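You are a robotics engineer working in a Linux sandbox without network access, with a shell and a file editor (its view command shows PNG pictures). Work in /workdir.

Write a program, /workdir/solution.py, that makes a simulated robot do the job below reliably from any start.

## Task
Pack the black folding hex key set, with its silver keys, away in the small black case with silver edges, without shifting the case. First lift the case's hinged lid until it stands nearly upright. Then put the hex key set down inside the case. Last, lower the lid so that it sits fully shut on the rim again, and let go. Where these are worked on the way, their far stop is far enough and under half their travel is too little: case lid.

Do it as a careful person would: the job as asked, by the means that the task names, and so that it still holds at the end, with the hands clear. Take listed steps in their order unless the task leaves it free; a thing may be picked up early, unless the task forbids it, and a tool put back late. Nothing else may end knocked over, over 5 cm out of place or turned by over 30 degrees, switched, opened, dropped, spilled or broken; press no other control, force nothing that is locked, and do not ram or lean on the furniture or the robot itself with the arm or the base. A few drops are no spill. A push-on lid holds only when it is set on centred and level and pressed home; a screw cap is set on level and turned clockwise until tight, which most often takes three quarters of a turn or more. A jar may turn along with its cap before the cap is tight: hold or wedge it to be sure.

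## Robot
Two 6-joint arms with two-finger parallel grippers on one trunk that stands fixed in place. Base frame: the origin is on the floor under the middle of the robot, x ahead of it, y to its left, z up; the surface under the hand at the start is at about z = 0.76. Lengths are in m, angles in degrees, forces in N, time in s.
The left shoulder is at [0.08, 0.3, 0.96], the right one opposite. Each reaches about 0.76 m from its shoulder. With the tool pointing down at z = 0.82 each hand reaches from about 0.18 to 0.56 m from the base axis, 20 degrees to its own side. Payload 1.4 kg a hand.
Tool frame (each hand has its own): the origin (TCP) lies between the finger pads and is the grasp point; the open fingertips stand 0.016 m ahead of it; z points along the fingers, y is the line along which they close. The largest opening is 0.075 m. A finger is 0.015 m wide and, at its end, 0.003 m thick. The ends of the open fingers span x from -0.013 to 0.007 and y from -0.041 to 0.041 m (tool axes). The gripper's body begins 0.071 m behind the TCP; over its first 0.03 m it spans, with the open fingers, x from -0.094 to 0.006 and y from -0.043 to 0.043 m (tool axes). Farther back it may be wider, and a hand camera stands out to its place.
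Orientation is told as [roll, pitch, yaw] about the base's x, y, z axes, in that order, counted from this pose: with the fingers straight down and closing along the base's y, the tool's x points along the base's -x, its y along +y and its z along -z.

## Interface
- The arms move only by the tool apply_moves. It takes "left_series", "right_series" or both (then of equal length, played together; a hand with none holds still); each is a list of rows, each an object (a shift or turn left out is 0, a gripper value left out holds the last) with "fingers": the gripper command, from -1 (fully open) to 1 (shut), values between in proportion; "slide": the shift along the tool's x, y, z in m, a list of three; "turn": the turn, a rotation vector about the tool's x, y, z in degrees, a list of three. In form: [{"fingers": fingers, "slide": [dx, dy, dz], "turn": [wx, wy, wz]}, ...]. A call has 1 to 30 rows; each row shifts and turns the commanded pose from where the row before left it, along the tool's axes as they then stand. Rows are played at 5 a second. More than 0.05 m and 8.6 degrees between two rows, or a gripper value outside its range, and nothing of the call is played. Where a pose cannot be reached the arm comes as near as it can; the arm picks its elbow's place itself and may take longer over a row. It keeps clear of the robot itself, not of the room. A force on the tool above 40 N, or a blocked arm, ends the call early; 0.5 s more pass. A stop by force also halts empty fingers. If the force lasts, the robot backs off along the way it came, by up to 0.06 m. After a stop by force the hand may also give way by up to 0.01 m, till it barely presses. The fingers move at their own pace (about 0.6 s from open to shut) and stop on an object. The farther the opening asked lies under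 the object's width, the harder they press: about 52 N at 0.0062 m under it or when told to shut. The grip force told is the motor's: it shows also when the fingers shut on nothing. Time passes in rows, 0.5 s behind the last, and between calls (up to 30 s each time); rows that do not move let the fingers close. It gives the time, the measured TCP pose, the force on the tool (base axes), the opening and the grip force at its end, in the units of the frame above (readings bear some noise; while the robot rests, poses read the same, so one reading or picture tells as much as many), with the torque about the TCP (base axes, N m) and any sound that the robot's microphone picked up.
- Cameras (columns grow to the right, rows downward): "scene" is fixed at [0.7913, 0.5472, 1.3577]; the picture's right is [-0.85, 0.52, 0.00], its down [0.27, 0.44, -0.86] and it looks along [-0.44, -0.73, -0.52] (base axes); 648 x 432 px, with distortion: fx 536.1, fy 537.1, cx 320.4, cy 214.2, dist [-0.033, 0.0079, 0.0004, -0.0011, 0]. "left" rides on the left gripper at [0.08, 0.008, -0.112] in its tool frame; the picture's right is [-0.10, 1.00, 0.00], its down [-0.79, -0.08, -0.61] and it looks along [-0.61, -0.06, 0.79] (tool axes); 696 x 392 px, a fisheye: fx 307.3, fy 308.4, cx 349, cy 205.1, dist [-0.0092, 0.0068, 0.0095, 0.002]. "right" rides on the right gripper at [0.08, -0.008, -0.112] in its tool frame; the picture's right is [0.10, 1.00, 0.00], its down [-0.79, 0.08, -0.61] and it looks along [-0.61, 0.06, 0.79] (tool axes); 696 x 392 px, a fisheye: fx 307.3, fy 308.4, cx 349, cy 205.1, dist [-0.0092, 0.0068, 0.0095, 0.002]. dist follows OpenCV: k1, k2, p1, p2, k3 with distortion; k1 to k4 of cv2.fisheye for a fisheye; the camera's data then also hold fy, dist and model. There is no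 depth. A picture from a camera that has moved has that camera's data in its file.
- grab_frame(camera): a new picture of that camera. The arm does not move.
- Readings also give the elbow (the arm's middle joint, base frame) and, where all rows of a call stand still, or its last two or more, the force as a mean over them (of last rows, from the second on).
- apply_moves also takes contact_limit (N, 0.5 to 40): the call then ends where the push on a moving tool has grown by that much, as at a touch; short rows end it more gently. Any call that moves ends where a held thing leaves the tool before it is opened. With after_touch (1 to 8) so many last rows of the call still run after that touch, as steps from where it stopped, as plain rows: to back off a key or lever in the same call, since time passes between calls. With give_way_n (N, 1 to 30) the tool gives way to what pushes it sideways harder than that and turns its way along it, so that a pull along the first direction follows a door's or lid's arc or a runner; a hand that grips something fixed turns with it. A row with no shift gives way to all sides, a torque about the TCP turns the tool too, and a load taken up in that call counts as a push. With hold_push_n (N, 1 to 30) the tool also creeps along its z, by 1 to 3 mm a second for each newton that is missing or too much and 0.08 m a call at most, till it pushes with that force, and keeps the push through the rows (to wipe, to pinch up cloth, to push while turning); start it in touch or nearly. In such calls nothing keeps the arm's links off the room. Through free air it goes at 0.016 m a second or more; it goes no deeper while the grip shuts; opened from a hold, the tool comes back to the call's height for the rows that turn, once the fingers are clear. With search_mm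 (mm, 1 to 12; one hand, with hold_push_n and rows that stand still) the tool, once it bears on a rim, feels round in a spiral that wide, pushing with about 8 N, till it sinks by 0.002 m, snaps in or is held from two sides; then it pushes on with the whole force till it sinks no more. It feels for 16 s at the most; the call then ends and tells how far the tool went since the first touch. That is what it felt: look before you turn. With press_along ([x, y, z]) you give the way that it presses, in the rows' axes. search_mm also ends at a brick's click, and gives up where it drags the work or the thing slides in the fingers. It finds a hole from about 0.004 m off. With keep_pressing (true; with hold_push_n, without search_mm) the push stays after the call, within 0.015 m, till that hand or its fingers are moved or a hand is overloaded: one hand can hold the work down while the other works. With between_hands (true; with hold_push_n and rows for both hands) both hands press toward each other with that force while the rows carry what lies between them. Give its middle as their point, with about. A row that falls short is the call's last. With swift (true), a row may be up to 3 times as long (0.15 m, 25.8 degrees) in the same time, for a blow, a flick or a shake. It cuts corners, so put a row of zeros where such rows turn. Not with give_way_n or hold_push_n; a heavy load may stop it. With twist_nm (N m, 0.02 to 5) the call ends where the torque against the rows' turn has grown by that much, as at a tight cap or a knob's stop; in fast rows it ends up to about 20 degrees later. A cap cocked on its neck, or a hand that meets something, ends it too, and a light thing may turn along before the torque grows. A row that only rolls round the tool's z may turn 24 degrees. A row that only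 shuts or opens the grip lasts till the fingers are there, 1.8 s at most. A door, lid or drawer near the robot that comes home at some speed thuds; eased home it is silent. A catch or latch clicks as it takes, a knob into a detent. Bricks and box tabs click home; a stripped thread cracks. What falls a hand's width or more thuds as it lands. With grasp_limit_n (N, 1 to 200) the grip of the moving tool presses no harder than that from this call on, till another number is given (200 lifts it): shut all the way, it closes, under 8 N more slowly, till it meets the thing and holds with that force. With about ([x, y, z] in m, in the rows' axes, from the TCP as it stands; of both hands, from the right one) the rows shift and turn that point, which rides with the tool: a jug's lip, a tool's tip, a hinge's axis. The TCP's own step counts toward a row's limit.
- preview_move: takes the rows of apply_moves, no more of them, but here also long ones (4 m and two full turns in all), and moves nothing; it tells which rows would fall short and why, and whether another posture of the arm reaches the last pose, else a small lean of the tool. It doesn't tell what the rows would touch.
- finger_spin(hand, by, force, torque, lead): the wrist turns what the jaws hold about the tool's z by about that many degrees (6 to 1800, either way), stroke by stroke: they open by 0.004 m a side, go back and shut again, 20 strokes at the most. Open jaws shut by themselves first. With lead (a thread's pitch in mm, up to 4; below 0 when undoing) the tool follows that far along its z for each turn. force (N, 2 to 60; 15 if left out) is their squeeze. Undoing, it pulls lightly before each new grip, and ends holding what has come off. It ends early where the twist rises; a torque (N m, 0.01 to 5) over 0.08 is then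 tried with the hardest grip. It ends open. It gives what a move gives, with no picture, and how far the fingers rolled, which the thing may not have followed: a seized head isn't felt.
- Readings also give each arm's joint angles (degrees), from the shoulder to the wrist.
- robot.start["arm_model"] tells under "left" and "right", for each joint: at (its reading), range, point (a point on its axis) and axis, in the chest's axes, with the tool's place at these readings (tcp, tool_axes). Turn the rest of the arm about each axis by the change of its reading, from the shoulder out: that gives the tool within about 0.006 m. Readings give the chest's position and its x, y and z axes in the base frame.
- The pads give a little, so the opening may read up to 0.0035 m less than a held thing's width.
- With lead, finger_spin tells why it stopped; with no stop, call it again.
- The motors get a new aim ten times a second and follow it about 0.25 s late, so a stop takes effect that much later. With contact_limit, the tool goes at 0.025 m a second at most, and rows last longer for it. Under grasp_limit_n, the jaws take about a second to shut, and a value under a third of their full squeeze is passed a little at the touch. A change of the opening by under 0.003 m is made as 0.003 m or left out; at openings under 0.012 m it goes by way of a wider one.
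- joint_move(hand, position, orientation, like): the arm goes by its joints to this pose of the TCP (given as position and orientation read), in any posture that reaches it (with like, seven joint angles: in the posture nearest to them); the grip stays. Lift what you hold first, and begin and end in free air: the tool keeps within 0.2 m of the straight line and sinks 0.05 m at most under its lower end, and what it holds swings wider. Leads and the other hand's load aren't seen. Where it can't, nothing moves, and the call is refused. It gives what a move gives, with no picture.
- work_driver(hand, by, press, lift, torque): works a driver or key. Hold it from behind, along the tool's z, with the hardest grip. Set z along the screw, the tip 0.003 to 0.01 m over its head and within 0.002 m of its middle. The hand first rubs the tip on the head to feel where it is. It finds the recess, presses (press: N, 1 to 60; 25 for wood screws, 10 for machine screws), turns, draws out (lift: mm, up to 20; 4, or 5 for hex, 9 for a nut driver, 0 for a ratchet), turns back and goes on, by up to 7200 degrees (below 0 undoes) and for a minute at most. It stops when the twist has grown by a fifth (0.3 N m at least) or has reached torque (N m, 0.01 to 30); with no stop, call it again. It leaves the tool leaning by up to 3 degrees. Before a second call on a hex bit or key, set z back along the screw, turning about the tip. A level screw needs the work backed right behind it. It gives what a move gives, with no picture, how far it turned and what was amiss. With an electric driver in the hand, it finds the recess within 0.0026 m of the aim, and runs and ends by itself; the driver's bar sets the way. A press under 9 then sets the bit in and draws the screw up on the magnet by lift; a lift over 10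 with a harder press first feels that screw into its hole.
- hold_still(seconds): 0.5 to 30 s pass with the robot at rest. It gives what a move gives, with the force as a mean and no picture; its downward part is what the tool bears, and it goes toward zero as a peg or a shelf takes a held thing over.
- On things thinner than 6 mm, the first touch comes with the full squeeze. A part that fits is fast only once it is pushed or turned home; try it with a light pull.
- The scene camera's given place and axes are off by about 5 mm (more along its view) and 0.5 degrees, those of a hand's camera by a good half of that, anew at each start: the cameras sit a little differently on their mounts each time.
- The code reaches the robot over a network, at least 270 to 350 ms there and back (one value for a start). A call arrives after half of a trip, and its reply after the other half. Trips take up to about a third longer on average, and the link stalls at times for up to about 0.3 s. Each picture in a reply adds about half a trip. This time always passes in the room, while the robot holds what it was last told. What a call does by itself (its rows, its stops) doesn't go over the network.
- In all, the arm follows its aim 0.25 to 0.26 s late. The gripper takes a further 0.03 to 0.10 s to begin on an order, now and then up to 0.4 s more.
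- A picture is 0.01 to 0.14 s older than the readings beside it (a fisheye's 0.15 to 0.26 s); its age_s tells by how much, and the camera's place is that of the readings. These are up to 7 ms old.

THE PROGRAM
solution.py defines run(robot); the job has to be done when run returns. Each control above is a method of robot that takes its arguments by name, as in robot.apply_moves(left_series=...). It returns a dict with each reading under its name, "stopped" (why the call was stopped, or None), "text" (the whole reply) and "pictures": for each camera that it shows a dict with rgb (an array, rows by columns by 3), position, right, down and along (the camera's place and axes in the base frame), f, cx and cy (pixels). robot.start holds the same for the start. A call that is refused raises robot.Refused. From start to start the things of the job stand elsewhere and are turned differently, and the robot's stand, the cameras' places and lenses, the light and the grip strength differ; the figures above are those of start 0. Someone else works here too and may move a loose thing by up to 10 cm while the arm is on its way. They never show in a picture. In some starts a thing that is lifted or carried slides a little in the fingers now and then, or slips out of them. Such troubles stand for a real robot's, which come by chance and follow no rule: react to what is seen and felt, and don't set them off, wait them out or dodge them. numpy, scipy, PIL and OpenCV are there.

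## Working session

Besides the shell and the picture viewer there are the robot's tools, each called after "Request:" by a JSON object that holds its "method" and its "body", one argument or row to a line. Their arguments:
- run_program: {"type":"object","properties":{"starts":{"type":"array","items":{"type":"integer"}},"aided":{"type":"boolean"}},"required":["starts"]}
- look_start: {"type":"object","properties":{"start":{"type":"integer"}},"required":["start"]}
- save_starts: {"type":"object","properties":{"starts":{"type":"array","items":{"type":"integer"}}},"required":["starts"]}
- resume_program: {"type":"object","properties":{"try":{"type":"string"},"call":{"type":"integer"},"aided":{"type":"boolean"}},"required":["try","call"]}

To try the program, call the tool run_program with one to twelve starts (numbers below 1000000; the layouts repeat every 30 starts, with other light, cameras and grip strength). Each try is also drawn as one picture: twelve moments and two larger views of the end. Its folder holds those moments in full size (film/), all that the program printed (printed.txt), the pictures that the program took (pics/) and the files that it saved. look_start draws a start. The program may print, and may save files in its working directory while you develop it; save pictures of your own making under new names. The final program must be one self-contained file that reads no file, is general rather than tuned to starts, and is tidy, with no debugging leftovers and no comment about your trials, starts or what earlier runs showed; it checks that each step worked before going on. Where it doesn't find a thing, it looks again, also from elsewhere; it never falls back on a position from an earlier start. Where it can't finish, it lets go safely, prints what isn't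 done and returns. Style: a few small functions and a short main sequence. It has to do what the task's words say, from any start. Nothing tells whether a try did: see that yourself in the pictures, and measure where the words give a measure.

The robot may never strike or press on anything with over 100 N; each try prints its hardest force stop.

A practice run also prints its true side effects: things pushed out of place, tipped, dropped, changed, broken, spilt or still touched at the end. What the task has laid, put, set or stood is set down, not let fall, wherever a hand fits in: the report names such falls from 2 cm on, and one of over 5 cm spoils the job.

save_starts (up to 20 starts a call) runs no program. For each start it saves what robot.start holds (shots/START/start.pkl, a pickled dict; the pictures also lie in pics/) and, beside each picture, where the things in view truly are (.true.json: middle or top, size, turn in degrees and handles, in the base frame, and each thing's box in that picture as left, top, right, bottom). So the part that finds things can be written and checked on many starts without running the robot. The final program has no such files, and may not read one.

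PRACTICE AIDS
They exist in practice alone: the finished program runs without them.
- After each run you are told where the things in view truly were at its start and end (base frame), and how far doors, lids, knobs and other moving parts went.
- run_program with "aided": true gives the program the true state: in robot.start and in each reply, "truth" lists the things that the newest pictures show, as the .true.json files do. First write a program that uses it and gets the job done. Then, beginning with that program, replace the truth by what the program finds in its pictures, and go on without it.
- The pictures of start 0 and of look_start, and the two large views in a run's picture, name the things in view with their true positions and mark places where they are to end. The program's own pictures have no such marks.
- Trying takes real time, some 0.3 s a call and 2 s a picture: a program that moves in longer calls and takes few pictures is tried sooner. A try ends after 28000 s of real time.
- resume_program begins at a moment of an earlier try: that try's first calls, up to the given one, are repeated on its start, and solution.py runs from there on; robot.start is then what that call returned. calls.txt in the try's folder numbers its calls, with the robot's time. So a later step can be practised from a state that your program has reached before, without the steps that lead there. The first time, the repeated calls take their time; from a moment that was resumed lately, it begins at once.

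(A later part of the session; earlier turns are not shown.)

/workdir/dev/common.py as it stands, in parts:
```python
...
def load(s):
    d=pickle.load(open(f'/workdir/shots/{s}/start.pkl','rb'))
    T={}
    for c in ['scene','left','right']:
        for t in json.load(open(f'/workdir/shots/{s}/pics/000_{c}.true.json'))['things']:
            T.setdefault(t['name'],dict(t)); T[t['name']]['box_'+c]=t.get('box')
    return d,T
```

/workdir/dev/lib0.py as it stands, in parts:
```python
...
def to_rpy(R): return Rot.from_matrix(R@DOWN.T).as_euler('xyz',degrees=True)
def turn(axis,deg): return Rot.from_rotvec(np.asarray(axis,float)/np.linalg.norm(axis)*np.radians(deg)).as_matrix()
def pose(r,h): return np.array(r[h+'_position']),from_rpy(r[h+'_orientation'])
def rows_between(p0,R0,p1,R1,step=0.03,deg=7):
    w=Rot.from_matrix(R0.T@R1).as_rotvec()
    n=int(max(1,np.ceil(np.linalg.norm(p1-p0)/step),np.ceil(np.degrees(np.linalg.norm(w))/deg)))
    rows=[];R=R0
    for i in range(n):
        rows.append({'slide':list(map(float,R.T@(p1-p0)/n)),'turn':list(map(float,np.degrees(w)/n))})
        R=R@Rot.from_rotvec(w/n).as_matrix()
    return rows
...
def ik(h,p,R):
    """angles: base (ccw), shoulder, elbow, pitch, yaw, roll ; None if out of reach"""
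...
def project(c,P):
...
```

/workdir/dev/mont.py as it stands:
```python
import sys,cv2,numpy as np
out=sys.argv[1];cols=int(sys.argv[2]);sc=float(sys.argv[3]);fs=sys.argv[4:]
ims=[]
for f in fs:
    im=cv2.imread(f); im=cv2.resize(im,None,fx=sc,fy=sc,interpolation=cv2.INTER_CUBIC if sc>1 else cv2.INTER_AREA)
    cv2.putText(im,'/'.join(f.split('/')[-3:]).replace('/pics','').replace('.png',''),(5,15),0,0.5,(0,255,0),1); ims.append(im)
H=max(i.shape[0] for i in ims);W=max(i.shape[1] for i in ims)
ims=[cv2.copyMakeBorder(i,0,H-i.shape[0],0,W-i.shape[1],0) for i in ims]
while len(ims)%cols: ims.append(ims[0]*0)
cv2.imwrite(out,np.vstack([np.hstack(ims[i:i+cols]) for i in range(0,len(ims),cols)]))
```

View /workdir/viz/a.png

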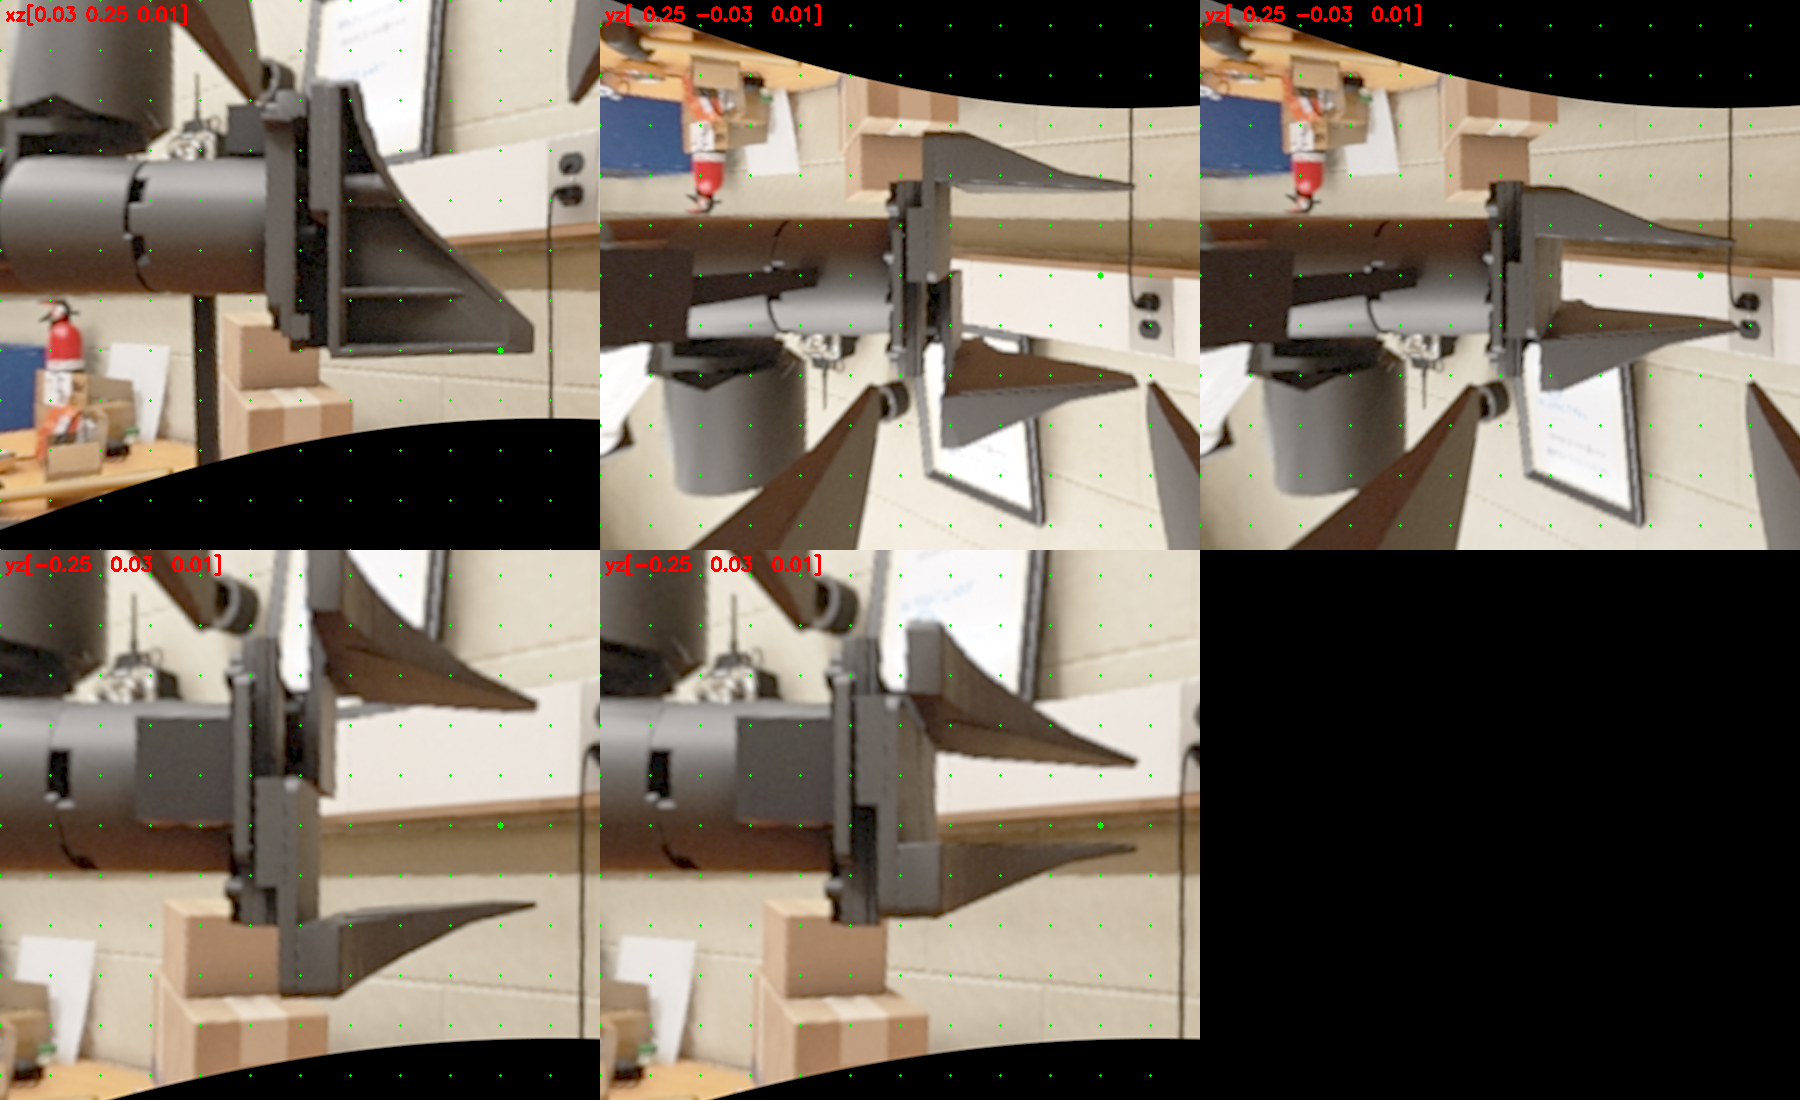

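```bash
cd /workdir; cat >> dev/lib0.py <<'E'
import warnings; warnings.simplefilter('ignore')
class Arm:
    def __init__(s,robot,h):
        s.robot=robot;s.h=h;s.r=robot.start;s.p,s.R=pose(s.r,h)
    def jm(s,p,R):
        s.r=s.robot.joint_move(hand=s.h,position=[float(v) for v in p],orientation=[float(v) for v in to_rpy(R)]);s.p,s.R=np.array(p),R
    def go(s,p,R=None,step=0.02,f=None,**k):
        R=s.R if R is None else R
        rows=rows_between(s.p,s.R,np.array(p),R,step)
        if f is not None: rows[0]['fingers']=f
        for i in range(0,len(rows),30): s.r=s.robot.apply_moves(**{s.h+'_series':rows[i:i+30]},**k)
        s.p,s.R=np.array(p),R
        if s.r['stopped']: print('STOP',s.r['stopped']); s.p,s.R=pose(s.r,s.h)
    def grip(s,f,**k):
        s.r=s.robot.apply_moves(**{s.h+'_series':[{'fingers':f}]},**k)
    def T(s,n): return next((t for t in s.r['truth'] if t['name']==n),None)
    def st(s,tag=''):
        c=s.T('instrument case');l=s.T('case lid');x=s.T('folding hex key set');p,R=pose(s.r,s.h)
        print(tag,'err',np.round((p-s.p)*1000,1),'F',s.r[s.h+'_force'],'gap',s.r[s.h+'_finger_gap'],'case',c and (c['centre'],c['yaw'],c['tilt']),'lid',l and l['now'],'hex',x and (x['centre'],x['yaw'],x['tilt']))
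def frame(z,x):
    z=np.array(z,float);z/=np.linalg.norm(z);x=np.array(x,float);x-=z*(x@z);x/=np.linalg.norm(x)
    return np.stack([x,np.cross(z,x),z],1)
E
cat > dev/e1.py <<'E'
def run(robot):
    a=Arm(robot,'right')
    a.go(a.p+[0,0,0.07],f=1)
    robot.grab_frame(camera='scene')
    a.go(a.p); c=a.T('instrument case')
    K=turn([0,0,1],c['yaw']);o=np.array([*c['centre'][:2],0]);W=lambda *p:o+K@np.array(p)
    R=K@frame([-1,0,-1],[0,0,-1]); tip=np.array([-0.008,0,0.015])
    def at(u,ang,rad=0.065,h=0.011):
        t=np.radians(ang); return W(u,0.038-rad*np.cos(t)+h*np.sin(t),0.85+rad*np.sin(t)+h*np.cos(t))-R@tip
    a.go(at(0.095,0)+[0,0,0.08],R); a.go(at(0.095,0)); a.st('pre'); robot.grab_frame(camera='right')
    u=0.076
    while True:
        a.go(at(u,0)); a.st(f'u={u:.3f}')
        cc=a.T('instrument case')
        if np.linalg.norm(np.array(cc['centre'])-c['centre'])>0.0019 or u<0.052: break
        u-=0.0015
    robot.grab_frame(camera='right')
    for ang in [3,6,10,15,20,30,40]:
        u-=0.0005
        a.go(at(u,ang),step=0.003); a.st(f'ang {ang}')
    robot.grab_frame(camera='right');robot.grab_frame(camera='scene')
    a.go(at(u+0.02,40)); a.st('off')
    a.r=robot.hold_still(seconds=3); a.st('wait')
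    robot.grab_frame(camera='right')
E
cat dev/lib0.py dev/e1.py > solution.py
```

```text
(no output)
```

Request:
{"method": "run_program", "body": {
  "starts": [22],
  "aided": true
}}

```text
start 22: the program ran to its end; ended at 40 s after 33 calls; force stops 0; side effects: none; picture: runs/006_start22/film.png
truly, at the start (base frame, m): case lid middle [0.431, -0.157, 0.861], turned to -0.0 degrees (shut 0.0, open 88.0); folding hex key set middle [0.513, -0.045, 0.77], turned 46.0 degrees; instrument case middle [0.431, -0.157, 0.805], turned -149.0 degrees; mode switch middle [0.455, -0.351, 0.823], slid to 0.0 (shut 0.0, open 0.016); cycle key middle [0.482, -0.321, 0.82], slid to -0.0 (shut 0.0, open 0.003); close key middle [0.506, -0.298, 0.82], slid to -0.0 (shut 0.0, open 0.003); driver power switch middle [0.485, -0.38, 0.823], slid to 0.0 (shut 0.0, open 0.016); claw driver middle [0.502, -0.332, 0.788], turned -135.0 degrees; open key middle [0.529, -0.274, 0.82], slid to -0.0 (shut 0.0, open 0.003); printed wedge middle [0.312, -0.169, 0.764], turned -135.0 degrees; steel base plate middle [0.354, -0.456, 0.766], turned -135.0 degrees; wooden test cylinder middle [0.654, -0.378, 0.815], turned -135.0 degrees; thickest hex key middle [0.521, -0.048, 0.779], turned to 3.8 degrees (shut 0.0, open 180.0); thick hex key middle [0.519, -0.04, 0.781], turned to 9.0 degrees (shut 0.0, open 180.0); thin hex key middle [0.518, -0.034, 0.782], turned to 13.0 degrees (shut 0.0, open 180.0); thinnest hex key middle [0.517, -0.028, 0.782], turned to 17.0 degrees (shut 0.0, open 180.0)
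truly, at the end (base frame, m): case lid middle [0.435, -0.153, 0.861], turned to -0.0 degrees (shut 0.0, open 88.0); folding hex key set middle [0.513, -0.045, 0.77], turned 46.0 degrees; instrument case middle [0.435, -0.154, 0.805], turned -151.0 degrees; printed wedge middle [0.312, -0.169, 0.764], turned -135.0 degrees; cycle key middle [0.482, -0.321, 0.82], slid to -0.0 (shut 0.0, open 0.003); close key middle [0.506, -0.298, 0.82], slid to -0.0 (shut 0.0, open 0.003); mode switch middle [0.455, -0.351, 0.823], slid to 0.0 (shut 0.0, open 0.016); open key middle [0.529, -0.274, 0.82], slid to -0.0 (shut 0.0, open 0.003); claw driver middle [0.502, -0.332, 0.788], turned -135.0 degrees; driver power switch middle [0.485, -0.38, 0.823], slid to 0.0 (shut 0.0, open 0.016); thickest hex key middle [0.521, -0.048, 0.779], turned to 3.8 degrees (shut 0.0, open 180.0); thick hex key middle [0.519, -0.04, 0.781], turned to 9.0 degrees (shut 0.0, open 180.0); thin hex key middle [0.518, -0.034, 0.782], turned to 13.0 degrees (shut 0.0, open 180.0); thinnest hex key middle [0.517, -0.028, 0.782], turned to 17.0 degrees (shut 0.0, open 180.0); steel base plate middle [0.354, -0.456, 0.766], turned -135.0 degrees; socket middle [0.563, 0.025, 0.774], turned -135.0 degrees
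truly, parts that move: case lid turns from 0 (shut) to 88 (open) degrees: -0 at the start, -0 to -0 on the way, -0 at the end; mode switch slides from 0 (shut) to 16 (open) mm: 0 at the start, 0 to 0 on the way, 0 at the end; cycle key slides from 0 (shut) to 3 (open) mm: -0 at the start, -0 to -0 on the way, -0 at the end; close key slides from 0 (shut) to 3 (open) mm: -0 at the start, -0 to -0 on the way, -0 at the end; driver power switch slides from 0 (shut) to 16 (open) mm: 0 at the start, 0 to 0 on the way, 0 at the end; open key slides from 0 (shut) to 3 (open) mm: -0 at the start, -0 to -0 on the way, -0 at the end; thickest hex key turns from 0 (shut) to 180 (open) degrees: 3.8 at the start, 3.8 to 3.8 on the way, 3.8 at the end; thick hex key turns from 0 (shut) to 180 (open) degrees: 9 at the start, 9 to 9 on the way, 9 at the end
.157, 0.805], -149.0, 0) lid -0.0 hex ([0.513, -0.045, 0.77], 46.0, 0)
u=0.067 err [-4.2 -2.  -2.5] F [-3.1, -1.1, 0.3] gap 0.0 case ([0.431, -0.157, 0.805], -149.0, 0) lid -0.0 hex ([0.513, -0.045, 0.77], 46.0, 0)
u=0.065 err [-3.8 -1.4 -2.5] F [-3.3, -2.3, 0.1] gap 0.0 case ([0.431, -0.157, 0.805], -149.0, 0) lid -0.0 hex ([0.513, -0.045, 0.77], 46.0, 0)
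u=0.064 err [-4.6 -1.7 -2.6] F [-3.7, -3.0, 0.4] gap 0.0 case ([0.431, -0.157, 0.805], -149.0, 0) lid -0.0 hex ([0.513, -0.045, 0.77], 46.0, 0)
u=0.062 err [-4.8 -1.7 -3.1] F [-3.4, -2.3, 0.6] gap 0.0 case ([0.431, -0.157, 0.805], -150.0, 0) lid -0.0 hex ([0.513, -0.045, 0.77], 46.0, 0)
u=0.061 err [-6.1 -2.2 -4.5] F [-3.4, -1.0, 0.0] gap 0.0 case ([0.431, -0.157, 0.805], -150.0, 0) lid -0.0 hex ([0.513, -0.045, 0.77], 46.0, 0)
u=0.059 err [-5.9 -2.7 -5. ] F [-4.0, -1.9, -0.8] gap 0.0 case ([0.432, -0.156, 0.805], -150.0, 0) lid -0.0 hex ([0.513, -0.045, 0.77], 46.0, 0)
u=0.058 err [-6.9 -3.3 -4.9] F [-4.2, -2.3, 0.2] gap 0.0 case ([0.432, -0.156, 0.805], -150.0, 0) lid -0.0 hex ([0.513, -0.045, 0.77], 46.0, 0)
u=0.056 err [-6.9 -3.6 -5.1] F [-4.6, -2.4, -0.3] gap 0.0 case ([0.433, -0.155, 0.805], -150.0, 0) lid -0.0 hex ([0.513, -0.045, 0.77], 46.0, 0)
ang 3 err [-6.7 -3.4 -6.8] F [-4.4, -1.3, -1.6] gap 0.0 case ([0.434, -0.155, 0.805], -151.0, 0) lid -0.0 hex ([0.513, -0.045, 0.77], 46.0, 0)
ang 6 err [-7.2 -3.4 -9.1] F [0.3, 0.7, -2.1] gap 0.0 case ([0.434, -0.155, 0.805], -151.0, 0) lid -0.0 hex ([0.513, -0.045, 0.77], 46.0, 0)
ang 10 err [ -8.   -3.2 -10.7] F [-1.0, 0.1, -3.6] gap 0.0 case ([0.434, -0.154, 0.805], -151.0, 0) lid 0.0 hex ([0.513, -0.045, 0.77], 46.0, 0)
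ang 15 err [ -8.3  -3.7 -10.3] F [-0.8, 0.2, -2.8] gap 0.0 case ([0.434, -0.154, 0.805], -151.0, 0) lid -0.0 hex ([0.513, -0.045, 0.77], 46.0, 0)
ang 20 err [-1.5 -0.2 -3.9] F [-0.9, 1.2, -2.5] gap 0.0 case ([0.435, -0.154, 0.805], -151.0, 0) lid -0.0 hex ([0.513, -0.045, 0.77], 46.0, 0)
ang 30 err [-1.6 -0.1 -4.5] F [0.1, 0.4, -1.7] gap 0.0 case ([0.435, -0.154, 0.805], -151.0, 0) lid -0.0 hex ([0.513, -0.045, 0.77], 46.0, 0)
ang 40 err [-1.3  0.2 -4.2] F [0.1, -0.8, -2.0] gap 0.0 case ([0.435, -0.154, 0.805], -151.0, 0) lid -0.0 hex ([0.513, -0.045, 0.77], 46.0, 0)
off err [5.5 1.4 2.7] F [5.0, 2.2, 0.8] gap 0.0 case ([0.435, -0.154, 0.805], -151.0, 0) lid -0.0 hex ([0.513, -0.045, 0.77], 46.0, 0)
wait err [5.2 1.3 2.4] F [3.4, 2.2, -0.3] gap 0.0 case ([0.435, -0.154, 0.805], -151.0, 0) lid -0.0 hex ([0.513, -0.045, 0.77], 46.0, 0)
```

```bash
cd /workdir; cut -c1-110 runs/006_start22/printed.txt | head -8; python3 dev/mont.py viz/a.png 2 1.2 $(ls runs/006_start22/pics/*.png | tail -n +5 | head -4)
```

```text
pre err [1.8 0.5 4.3] F [1.7, -0.4, 2.3] gap 0.0 case ([0.431, -0.157, 0.805], -149.0, 0) lid -0.0 hex ([0.513
u=0.076 err [-5.  -3.  -3.4] F [-3.3, -1.8, -1.3] gap 0.0 case ([0.431, -0.157, 0.805], -149.0, 0) lid -0.0 he
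u=0.074 err [-3.8 -2.3 -2.6] F [-2.2, -1.5, -0.4] gap 0.0 case ([0.431, -0.157, 0.805], -149.0, 0) lid -0.0 he
u=0.073 err [-4.  -2.6 -3.1] F [-3.4, -1.7, 0.0] gap 0.0 case ([0.431, -0.157, 0.805], -149.0, 0) lid -0.0 hex
u=0.071 err [-4.2 -2.  -2.9] F [-2.7, -2.5, -0.2] gap 0.0 case ([0.431, -0.157, 0.805], -149.0, 0) lid -0.0 he
u=0.070 err [-4.1 -2.1 -2.8] F [-2.0, -1.9, -0.1] gap 0.0 case ([0.431, -0.157, 0.805], -149.0, 0) lid -0.0 he
u=0.068 err [-4.6 -2.  -2.5] F [-3.1, -2.3, 0.0] gap 0.0 case ([0.431, -0.157, 0.805], -149.0, 0) lid -0.0 hex
u=0.067 err [-4.2 -2.  -2.5] F [-3.1, -1.1, 0.3] gap 0.0 case ([0.431, -0.157, 0.805], -149.0, 0) lid -0.0 hex
```

View /workdir/viz/a.png

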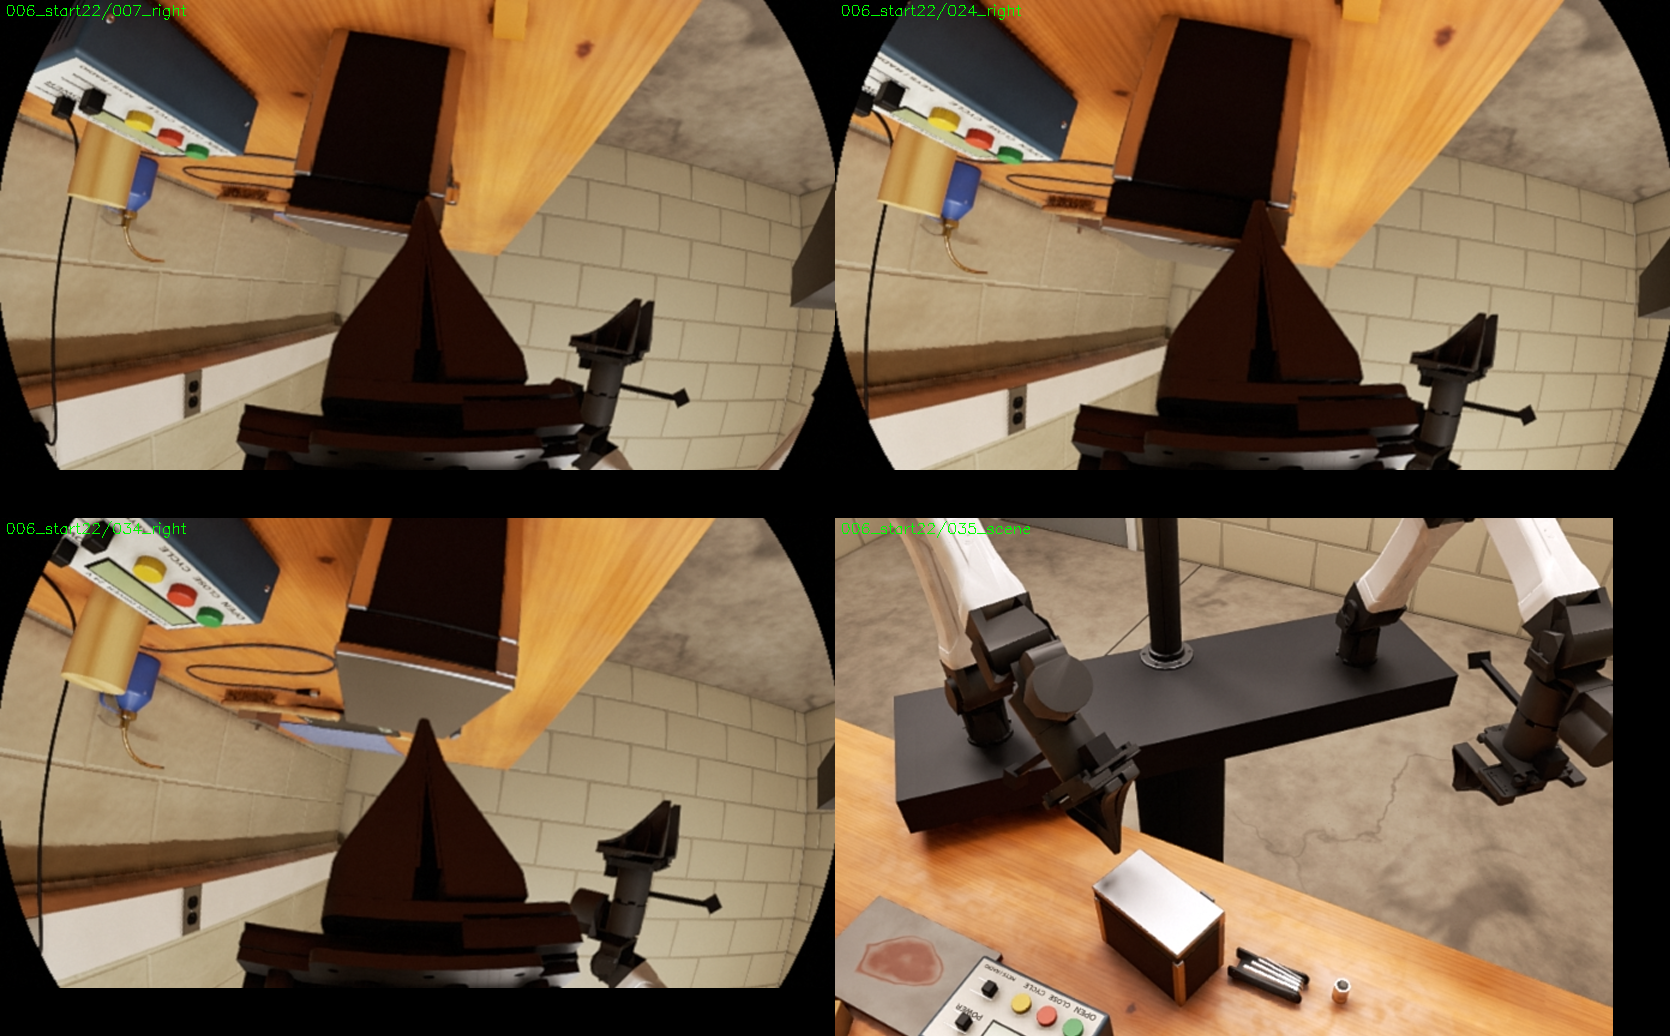

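```bash
cd /workdir; cat > dev/ov.py <<'E'
import sys,json; sys.path.insert(0,'/workdir/dev')
from lib0 import *
def pic(f):
    c=json.load(open(f.replace('.png','.json')))
    for k in ['position','right','down','along','dist']: c[k]=np.array(c[k],float)
    c['rgb']=cv2.imread(f)[:,:,::-1].copy(); return c
def boxedges(lo,hi):
    E=[]
    for ax in range(3):
        o=[i for i in range(3) if i!=ax]
        for a in (lo,hi):
            for b in (lo,hi):
                p=np.zeros(3);p[o[0]]=a[o[0]];p[o[1]]=b[o[1]];q=p.copy();p[ax]=lo[ax];q[ax]=hi[ax];E.append((p,q))
    return E
def crop(c,P,S=3,gamma=0.6,edges=(),size=600):
    uv=project(c,P);m=(uv.min(0)+uv.max(0))/2
    S=min(size*0.9/np.ptp(uv,axis=0).max(),8)
    M=np.array([[S,0,size/2-m[0]*S],[0,S,size/2-m[1]*S]])
    im=cv2.warpAffine(c['rgb'][:,:,::-1].copy(),M,(size,size),flags=cv2.INTER_CUBIC)
    im=(255*(im/255.)**gamma).astype(np.uint8)
    for p,q in edges:
        w=project(c,np.linspace(p,q,24))*S+M[:,2]
        for a in w: cv2.circle(im,tuple(int(round(v)) for v in a),1,(0,255,0),-1)
    return im
E
python3 - <<'E'
import sys; sys.path.insert(0,'dev')
from ov import *
ims=[]
for f,(x,y,yaw) in [('004_start16/pics/003_right',(0.479,-0.073,-71)),('004_start16/pics/005_right',(0.479,-0.073,-71)),('004_start16/pics/008_right',(0.479,-0.073,-71)),('006_start22/pics/007_right',(0.431,-0.157,-149)),('006_start22/pics/034_right',(0.435,-0.154,-151)),('006_start22/pics/035_scene',(0.435,-0.154,-151))]:
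    c=pic('runs/'+f+'.png');K=turn([0,0,1],yaw)
    E=[(K@p+[x,y,0],K@q+[x,y,0]) for p,q in boxedges([-.0675,-.0375,.76],[.0675,.0375,.872])]
    ims.append(crop(c,np.array(E).reshape(-1,3),edges=E))
cv2.imwrite('viz/a.png',np.vstack([np.hstack(ims[:3]),np.hstack(ims[3:])]))
E
```

```text
(no output)
```

View /workdir/viz/a.png

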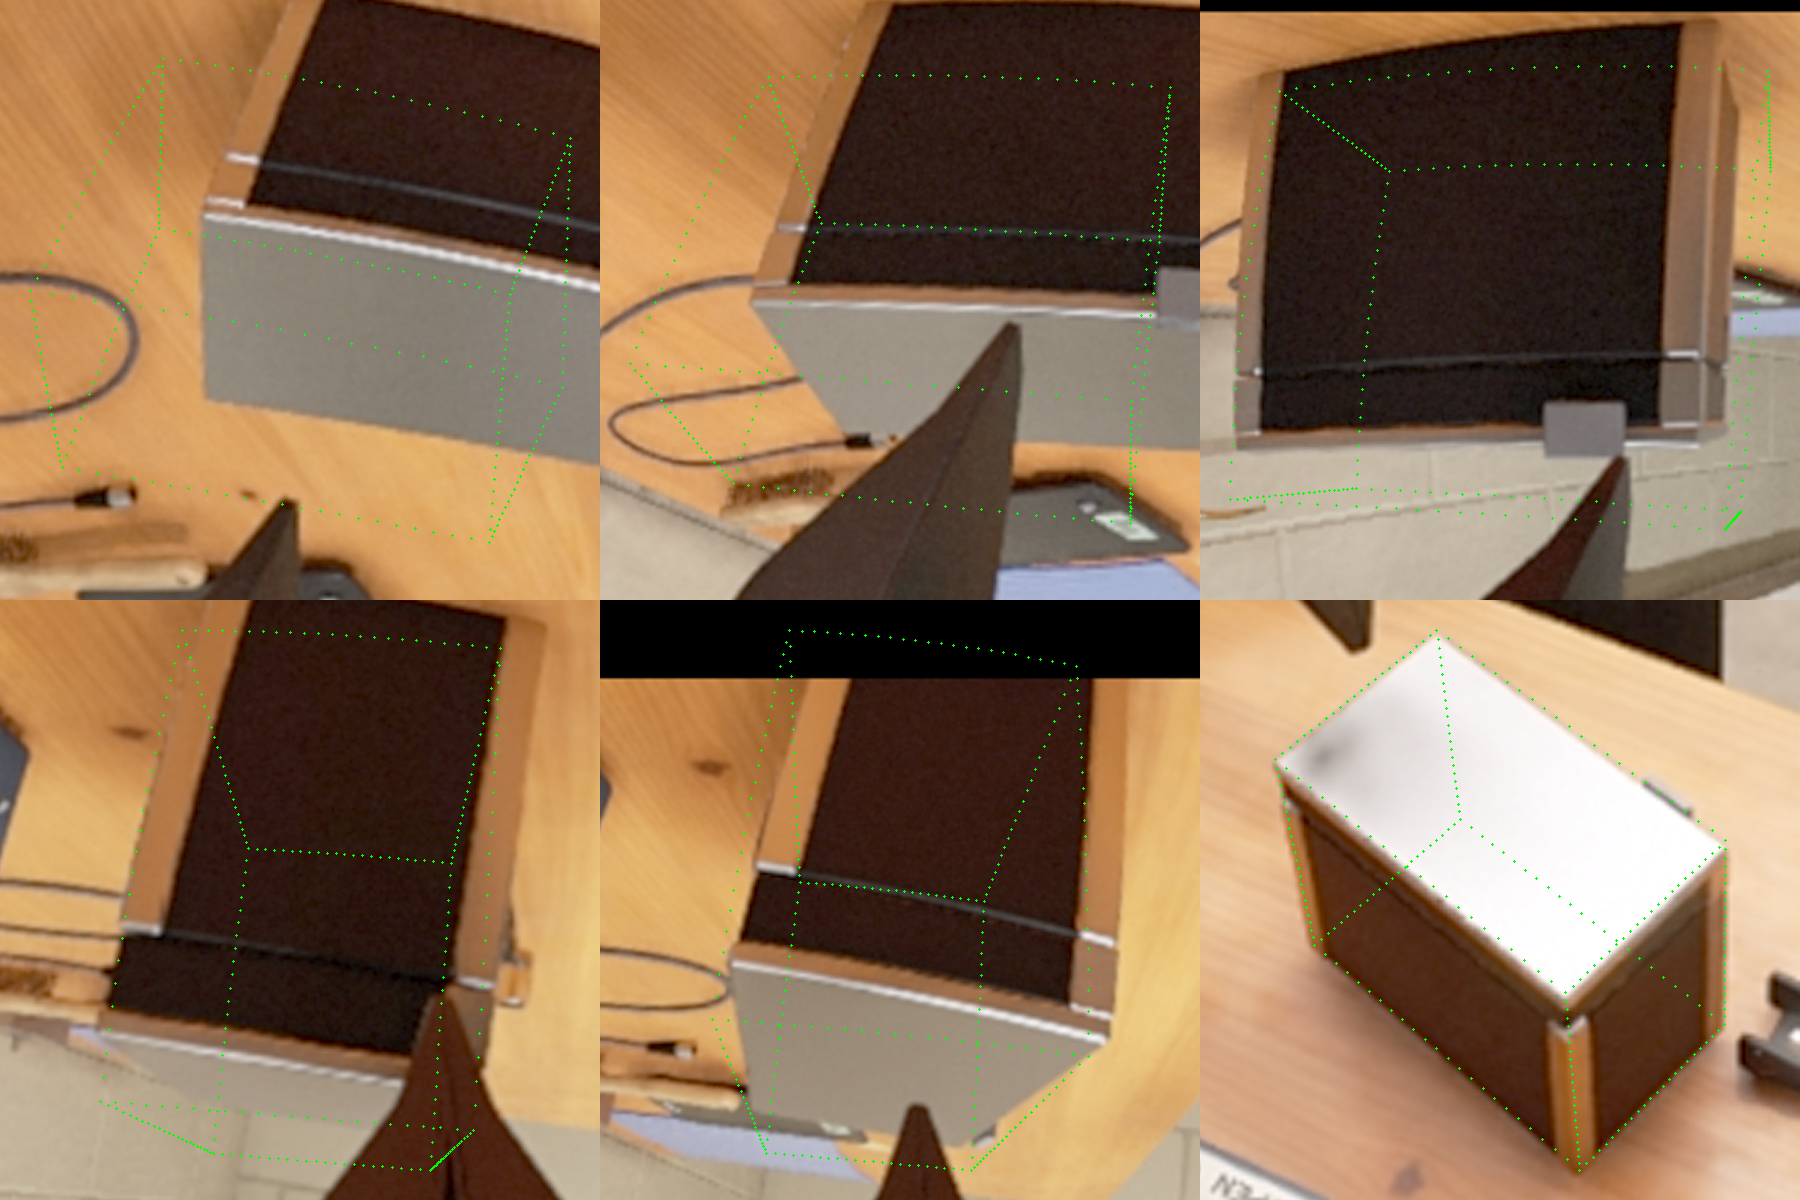

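```bash
cd /workdir; cat >> dev/lib0.py <<'E'
def settle(a,p,R=None,n=3,step=0.02,tol=0.001):
    """closed loop on the readings"""
    R=a.R if R is None else R
    off=getattr(a,'off',np.zeros(3))
    a.go(p+off,R,step)
    for i in range(n):
        e=p-pose(a.r,a.h)[0]
        if np.linalg.norm(e)<tol: break
        off=off+e; off*=min(1,0.015/np.linalg.norm(off)); a.go(p+off,R,step)
    a.off=off
E
cat > dev/e1.py <<'E'
def run(robot):
    a=Arm(robot,'left')
    a.go(a.p+[0,0,0.07],f=1)
    robot.grab_frame(camera='scene')
    a.go(a.p); c=a.T('instrument case')
    K=turn([0,0,1],c['yaw']);o=np.array([*c['centre'][:2],0]);W=lambda *p:o+K@np.array(p)
    R=K@frame([0,1,-0.3],[1,0,0]); tip=np.array([-0.003,0,0.016])
    def at(rad,ang,h=0.004,u=-0.04):
        t=np.radians(ang); return W(u,0.038-rad*np.cos(t)+h*np.sin(t),0.85+rad*np.sin(t)+h*np.cos(t))-R@tip
    print(ik('left',at(0.08,0),R))
    a.go(at(0.11,0)+[0,0,0.08],R); settle(a,at(0.10,0)); a.st('pre'); robot.grab_frame(camera='left')
    u=0.085
    while True:
        settle(a,at(u,0),n=1); a.st(f'u={u:.3f}')
        cc=a.T('instrument case')
        if np.linalg.norm(np.array(cc['centre'])-c['centre'])>0.0009 or u<0.06: break
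        u-=0.0015
    robot.grab_frame(camera='left')
    for ang in [3,6,9,12,16,20,25,30]:
        settle(a,at(u,ang),step=0.003,n=1); a.st(f'ang {ang}')
    robot.grab_frame(camera='left');robot.grab_frame(camera='scene')
    settle(a,at(u+0.02,28)); a.st('off')
    a.r=robot.hold_still(seconds=3); a.st('wait')
    robot.grab_frame(camera='left')
    l=a.T('case lid')['now']
    if l>10:
        settle(a,at(u+0.02,l/2,0));settle(a,at(u-0.012,l/2,0))
        for ang in [30,45,60,70,80,88]:
            settle(a,at(u-0.012,ang,-0.003),step=0.005,n=1); a.st(f'ang {ang}')
        settle(a,at(u,88,-0.05));a.st('back');robot.grab_frame(camera='left')
        a.go(W(0,-0.1,1.0),K@frame([0,1,-1],[1,0,0]));robot.grab_frame(camera='left');robot.grab_frame(camera='scene');a.st('end')
E
cat dev/lib0.py dev/e1.py > solution.py
```

```text
(no output)
```

Request:
{"method": "run_program", "body": {
  "starts": [21],
  "aided": true
}}

```text
start 21: the program ran to its end; ended at 86 s after 75 calls; force stops 0; side effects: none; picture: runs/007_start21/film.png
truly, at the start (base frame, m): case lid middle [0.466, -0.167, 0.861], turned to -0.0 degrees (shut 0.0, open 88.0); folding hex key set middle [0.513, 0.016, 0.77], turned 157.0 degrees; instrument case middle [0.466, -0.168, 0.805], turned -142.0 degrees; mode switch middle [0.491, -0.386, 0.823], slid to 0.0 (shut 0.0, open 0.016); cycle key middle [0.518, -0.356, 0.82], slid to -0.0 (shut 0.0, open 0.003); close key middle [0.541, -0.333, 0.82], slid to -0.0 (shut 0.0, open 0.003); printed wedge middle [0.347, -0.204, 0.764], turned -135.0 degrees; open key middle [0.564, -0.31, 0.82], slid to -0.0 (shut 0.0, open 0.003); driver power switch middle [0.52, -0.416, 0.823], slid to 0.0 (shut 0.0, open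 0.016); claw driver middle [0.537, -0.368, 0.788], turned -135.0 degrees; steel base plate middle [0.39, -0.491, 0.766], turned -135.0 degrees; thickest hex key middle [0.513, 0.024, 0.779], turned to 3.8 degrees (shut 0.0, open 180.0); thick hex key middle [0.507, 0.019, 0.781], turned to 9.0 degrees (shut 0.0, open 180.0); thin hex key middle [0.501, 0.016, 0.782], turned to 13.0 degrees (shut 0.0, open 180.0); wooden test cylinder middle [0.689, -0.414, 0.815], turned -135.0 degrees; thinnest hex key middle [0.496, 0.013, 0.782], turned to 17.0 degrees (shut 0.0, open 180.0)
truly, at the end (base frame, m): case lid middle [0.493, -0.205, 0.889], turned to 77.0 degrees (shut 0.0, open 88.0); folding hex key set middle [0.513, 0.016, 0.77], turned 157.0 degrees; instrument case middle [0.471, -0.171, 0.805], turned -146.0 degrees; mode switch middle [0.491, -0.386, 0.823], slid to 0.0 (shut 0.0, open 0.016); cycle key middle [0.518, -0.356, 0.82], slid to -0.0 (shut 0.0, open 0.003); close key middle [0.541, -0.333, 0.82], slid to -0.0 (shut 0.0, open 0.003); printed wedge middle [0.347, -0.204, 0.764], turned -135.0 degrees; open key middle [0.564, -0.31, 0.82], slid to -0.0 (shut 0.0, open 0.003); driver power switch middle [0.52, -0.416, 0.823], slid to 0.0 (shut 0.0, open 0.016); claw driver middle [0.537, -0.368, 0.788], turned -135.0 degrees; steel base plate middle [0.39, -0.491, 0.766], turned -135.0 degrees; thinnest hex key middle [0.496, 0.013, 0.782], turned to 17.0 degrees (shut 0.0, open 180.0); thin hex key middle [0.501, 0.016, 0.782], turned to 13.0 degrees (shut 0.0, open 180.0); thick hex key middle [0.507, 0.019, 0.781], turned to 9.0 degrees (shut 0.0, open 180.0); thickest hex key middle [0.513, 0.024, 0.779], turned to 3.8 degrees (shut 0.0, open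 180.0); wooden test cylinder middle [0.689, -0.414, 0.815], turned -135.0 degrees
truly, parts that move: case lid turns from 0 (shut) to 88 (open) degrees: -0 at the start, -0 to 77 on the way, 77 at the end; mode switch slides from 0 (shut) to 16 (open) mm: 0 at the start, 0 to 0 on the way, 0 at the end; cycle key slides from 0 (shut) to 3 (open) mm: -0 at the start, -0 to -0 on the way, -0 at the end; close key slides from 0 (shut) to 3 (open) mm: -0 at the start, -0 to -0 on the way, -0 at the end; open key slides from 0 (shut) to 3 (open) mm: -0 at the start, -0 to -0 on the way, -0 at the end; driver power switch slides from 0 (shut) to 16 (open) mm: 0 at the start, 0 to 0 on the way, 0 at the end; thickest hex key turns from 0 (shut) to 180 (open) degrees: 3.8 at the start, 3.8 to 3.8 on the way, 3.8 at the end; thick hex key turns from 0 (shut) to 180 (open) degrees: 9 at the start, 9 to 9 on the way, 9 at the end
805], -143.0, 0) lid -0.0 hex ([0.513, 0.016, 0.77], 157.0, 0)
ang 6 err [ -2.7   3.8 -12.7] F [1.5, -0.8, -5.7] gap 0.0 case ([0.467, -0.169, 0.805], -143.0, 0) lid 0.0 hex ([0.513, 0.016, 0.77], 157.0, 0)
ang 9 err [ -5.3   4.6 -18.8] F [-0.4, 0.7, -3.2] gap 0.0 case ([0.467, -0.169, 0.805], -143.0, 0) lid 0.4 hex ([0.513, 0.016, 0.77], 157.0, 0)
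ang 12 err [ -5.3   5.1 -21.4] F [-0.6, 0.7, -3.5] gap 0.0 case ([0.467, -0.169, 0.805], -143.0, 0) lid 1.1 hex ([0.513, 0.016, 0.77], 157.0, 0)
ang 16 err [ -4.8   4.9 -19.8] F [-3.1, 2.7, -1.4] gap 0.0 case ([0.468, -0.169, 0.805], -144.0, 0) lid 6.0 hex ([0.513, 0.016, 0.77], 157.0, 0)
ang 20 err [ -4.7   5.9 -22.6] F [-0.4, 1.6, -3.8] gap 0.0 case ([0.468, -0.169, 0.805], -144.0, 0) lid 7.2 hex ([0.513, 0.016, 0.77], 157.0, 0)
ang 25 err [ -4.2   6.5 -20.1] F [-0.8, 0.3, -3.3] gap 0.0 case ([0.468, -0.17, 0.805], -144.0, 0) lid 12.9 hex ([0.513, 0.016, 0.77], 157.0, 0)
ang 30 err [ -2.9   6.5 -21. ] F [-0.9, 2.1, -4.5] gap 0.0 case ([0.469, -0.17, 0.805], -145.0, 1) lid 15.9 hex ([0.513, 0.016, 0.77], 157.0, 0)
off err [ 0.1 -1.4  6.1] F [-0.2, -0.3, 1.2] gap 0.0 case ([0.469, -0.17, 0.805], -145.0, 0) lid 22.4 hex ([0.513, 0.016, 0.77], 157.0, 0)
wait err [ 0.  -1.3  5.7] F [-0.4, -0.2, 2.5] gap 0.0 case ([0.469, -0.17, 0.805], -145.0, 0) lid 22.4 hex ([0.513, 0.016, 0.77], 157.0, 0)
ang 30 err [ -2.2   3.7 -14.1] F [0.2, -0.1, -5.7] gap 0.0 case ([0.469, -0.17, 0.805], -145.0, 0) lid 22.7 hex ([0.513, 0.016, 0.77], 157.0, 0)
ang 45 err [ -2.4   6.9 -22.3] F [-0.3, 0.7, -4.9] gap 0.0 case ([0.47, -0.171, 0.805], -146.0, 0) lid 27.9 hex ([0.513, 0.016, 0.77], 157.0, 0)
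ang 60 err [ -2.7   5.5 -18.4] F [-2.3, 2.6, -2.8] gap 0.0 case ([0.471, -0.171, 0.805], -146.0, 0) lid 45.1 hex ([0.513, 0.016, 0.77], 157.0, 0)
ang 70 err [-1.4  3.7 -1.9] F [-3.2, 2.8, 0.8] gap 0.0 case ([0.471, -0.171, 0.805], -146.0, 0) lid 61.6 hex ([0.513, 0.016, 0.77], 157.0, 0)
ang 80 err [-1.1  3.6  1.5] F [-3.6, 2.6, 1.2] gap 0.0 case ([0.471, -0.171, 0.805], -146.0, 0) lid 70.9 hex ([0.513, 0.016, 0.77], 157.0, 0)
ang 88 err [-0.8  2.8  3.7] F [-2.3, 3.2, 1.7] gap 0.0 case ([0.471, -0.171, 0.805], -146.0, 0) lid 77.0 hex ([0.513, 0.016, 0.77], 157.0, 0)
back err [ 0.3  0.1 -3.6] F [2.4, -1.8, -1.0] gap 0.0 case ([0.471, -0.171, 0.805], -146.0, 0) lid 77.0 hex ([0.513, 0.016, 0.77], 157.0, 0)
end err [ -0.5   2.  -10.1] F [0.0, 0.6, -3.8] gap 0.0 case ([0.471, -0.171, 0.805], -146.0, 0) lid 77.0 hex ([0.513, 0.016, 0.77], 157.0, 0)
```

```bash
cd /workdir; cut -c1-110 runs/007_start21/printed.txt | head -14; ls runs/007_start21/pics/*.png | tail -n +5 | tr '\n' ' '; python3 dev/mont.py viz/a.png 3 0.95 $(ls runs/007_start21/pics/*.png | tail -n +5 | grep -v scene) $(ls runs/007_start21/pics/*scene.png | tail -n 2)
```

```text
[-36.3307  46.6169 114.7424 -54.0533 -14.9926 -85.3917   0.3285]
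pre err [-0.2  2.1  2. ] F [-2.2, 1.2, 4.2] gap 0.0 case ([0.466, -0.168, 0.805], -142.0, 0) lid -0.0 hex ([0.
u=0.085 err [0.7 2.1 3.1] F [-2.0, 1.6, 2.6] gap 0.0 case ([0.466, -0.168, 0.805], -142.0, 0) lid -0.0 hex ([0
u=0.084 err [-0.3  2.3  1.5] F [-1.5, 2.9, 1.3] gap 0.0 case ([0.466, -0.168, 0.805], -142.0, 0) lid -0.0 hex 
u=0.082 err [-0.2  2.2  2.8] F [-2.5, 3.1, 2.3] gap 0.0 case ([0.466, -0.168, 0.805], -142.0, 0) lid -0.0 hex 
u=0.081 err [0.5 2.2 4. ] F [-2.0, 2.9, 3.0] gap 0.0 case ([0.466, -0.168, 0.805], -142.0, 0) lid -0.0 hex ([0
u=0.079 err [0.  2.7 3.8] F [-5.2, 4.4, 3.9] gap 0.0 case ([0.466, -0.168, 0.805], -142.0, 0) lid -0.0 hex ([0
u=0.077 err [-1.5  1.3  1.6] F [-3.0, 1.0, 1.9] gap 0.0 case ([0.466, -0.168, 0.805], -142.0, 0) lid -0.0 hex 
u=0.076 err [-0.4  2.1  2.8] F [-4.4, 4.0, 0.9] gap 0.0 case ([0.466, -0.168, 0.805], -142.0, 0) lid -0.0 hex 
u=0.074 err [-0.7  1.5  4.2] F [-3.1, 2.4, 2.0] gap 0.0 case ([0.466, -0.168, 0.805], -142.0, 0) lid -0.0 hex 
u=0.073 err [-0.9  2.3  5.1] F [-3.1, 4.1, 3.2] gap 0.0 case ([0.466, -0.168, 0.805], -143.0, 0) lid -0.0 hex 
u=0.071 err [-1.2  2.8  4.3] F [-3.6, 3.4, 1.5] gap 0.0 case ([0.467, -0.168, 0.805], -143.0, 0) lid -0.0 hex 
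ang 3 err [-1.6  2.8 -5.3] F [-1.9, 1.3, -1.1] gap 0.0 case ([0.467, -0.169, 0.805], -143.0, 0) lid -0.0 hex (
ang 6 err [ -2.7   3.8 -12.7] F [1.5, -0.8, -5.7] gap 0.0 case ([0.467, -0.169, 0.805], -143.0, 0) lid 0.0 hex
runs/007_start21/pics/009_left.png runs/007_start21/pics/028_left.png runs/007_start21/pics/048_left.png runs/007_start21/pics/050_scene.png runs/007_start21/pics/057_left.png runs/007_start21/pics/086_left.png runs/007_start21/pics/088_left.png runs/007_start21/pics/089_scene.png 
```

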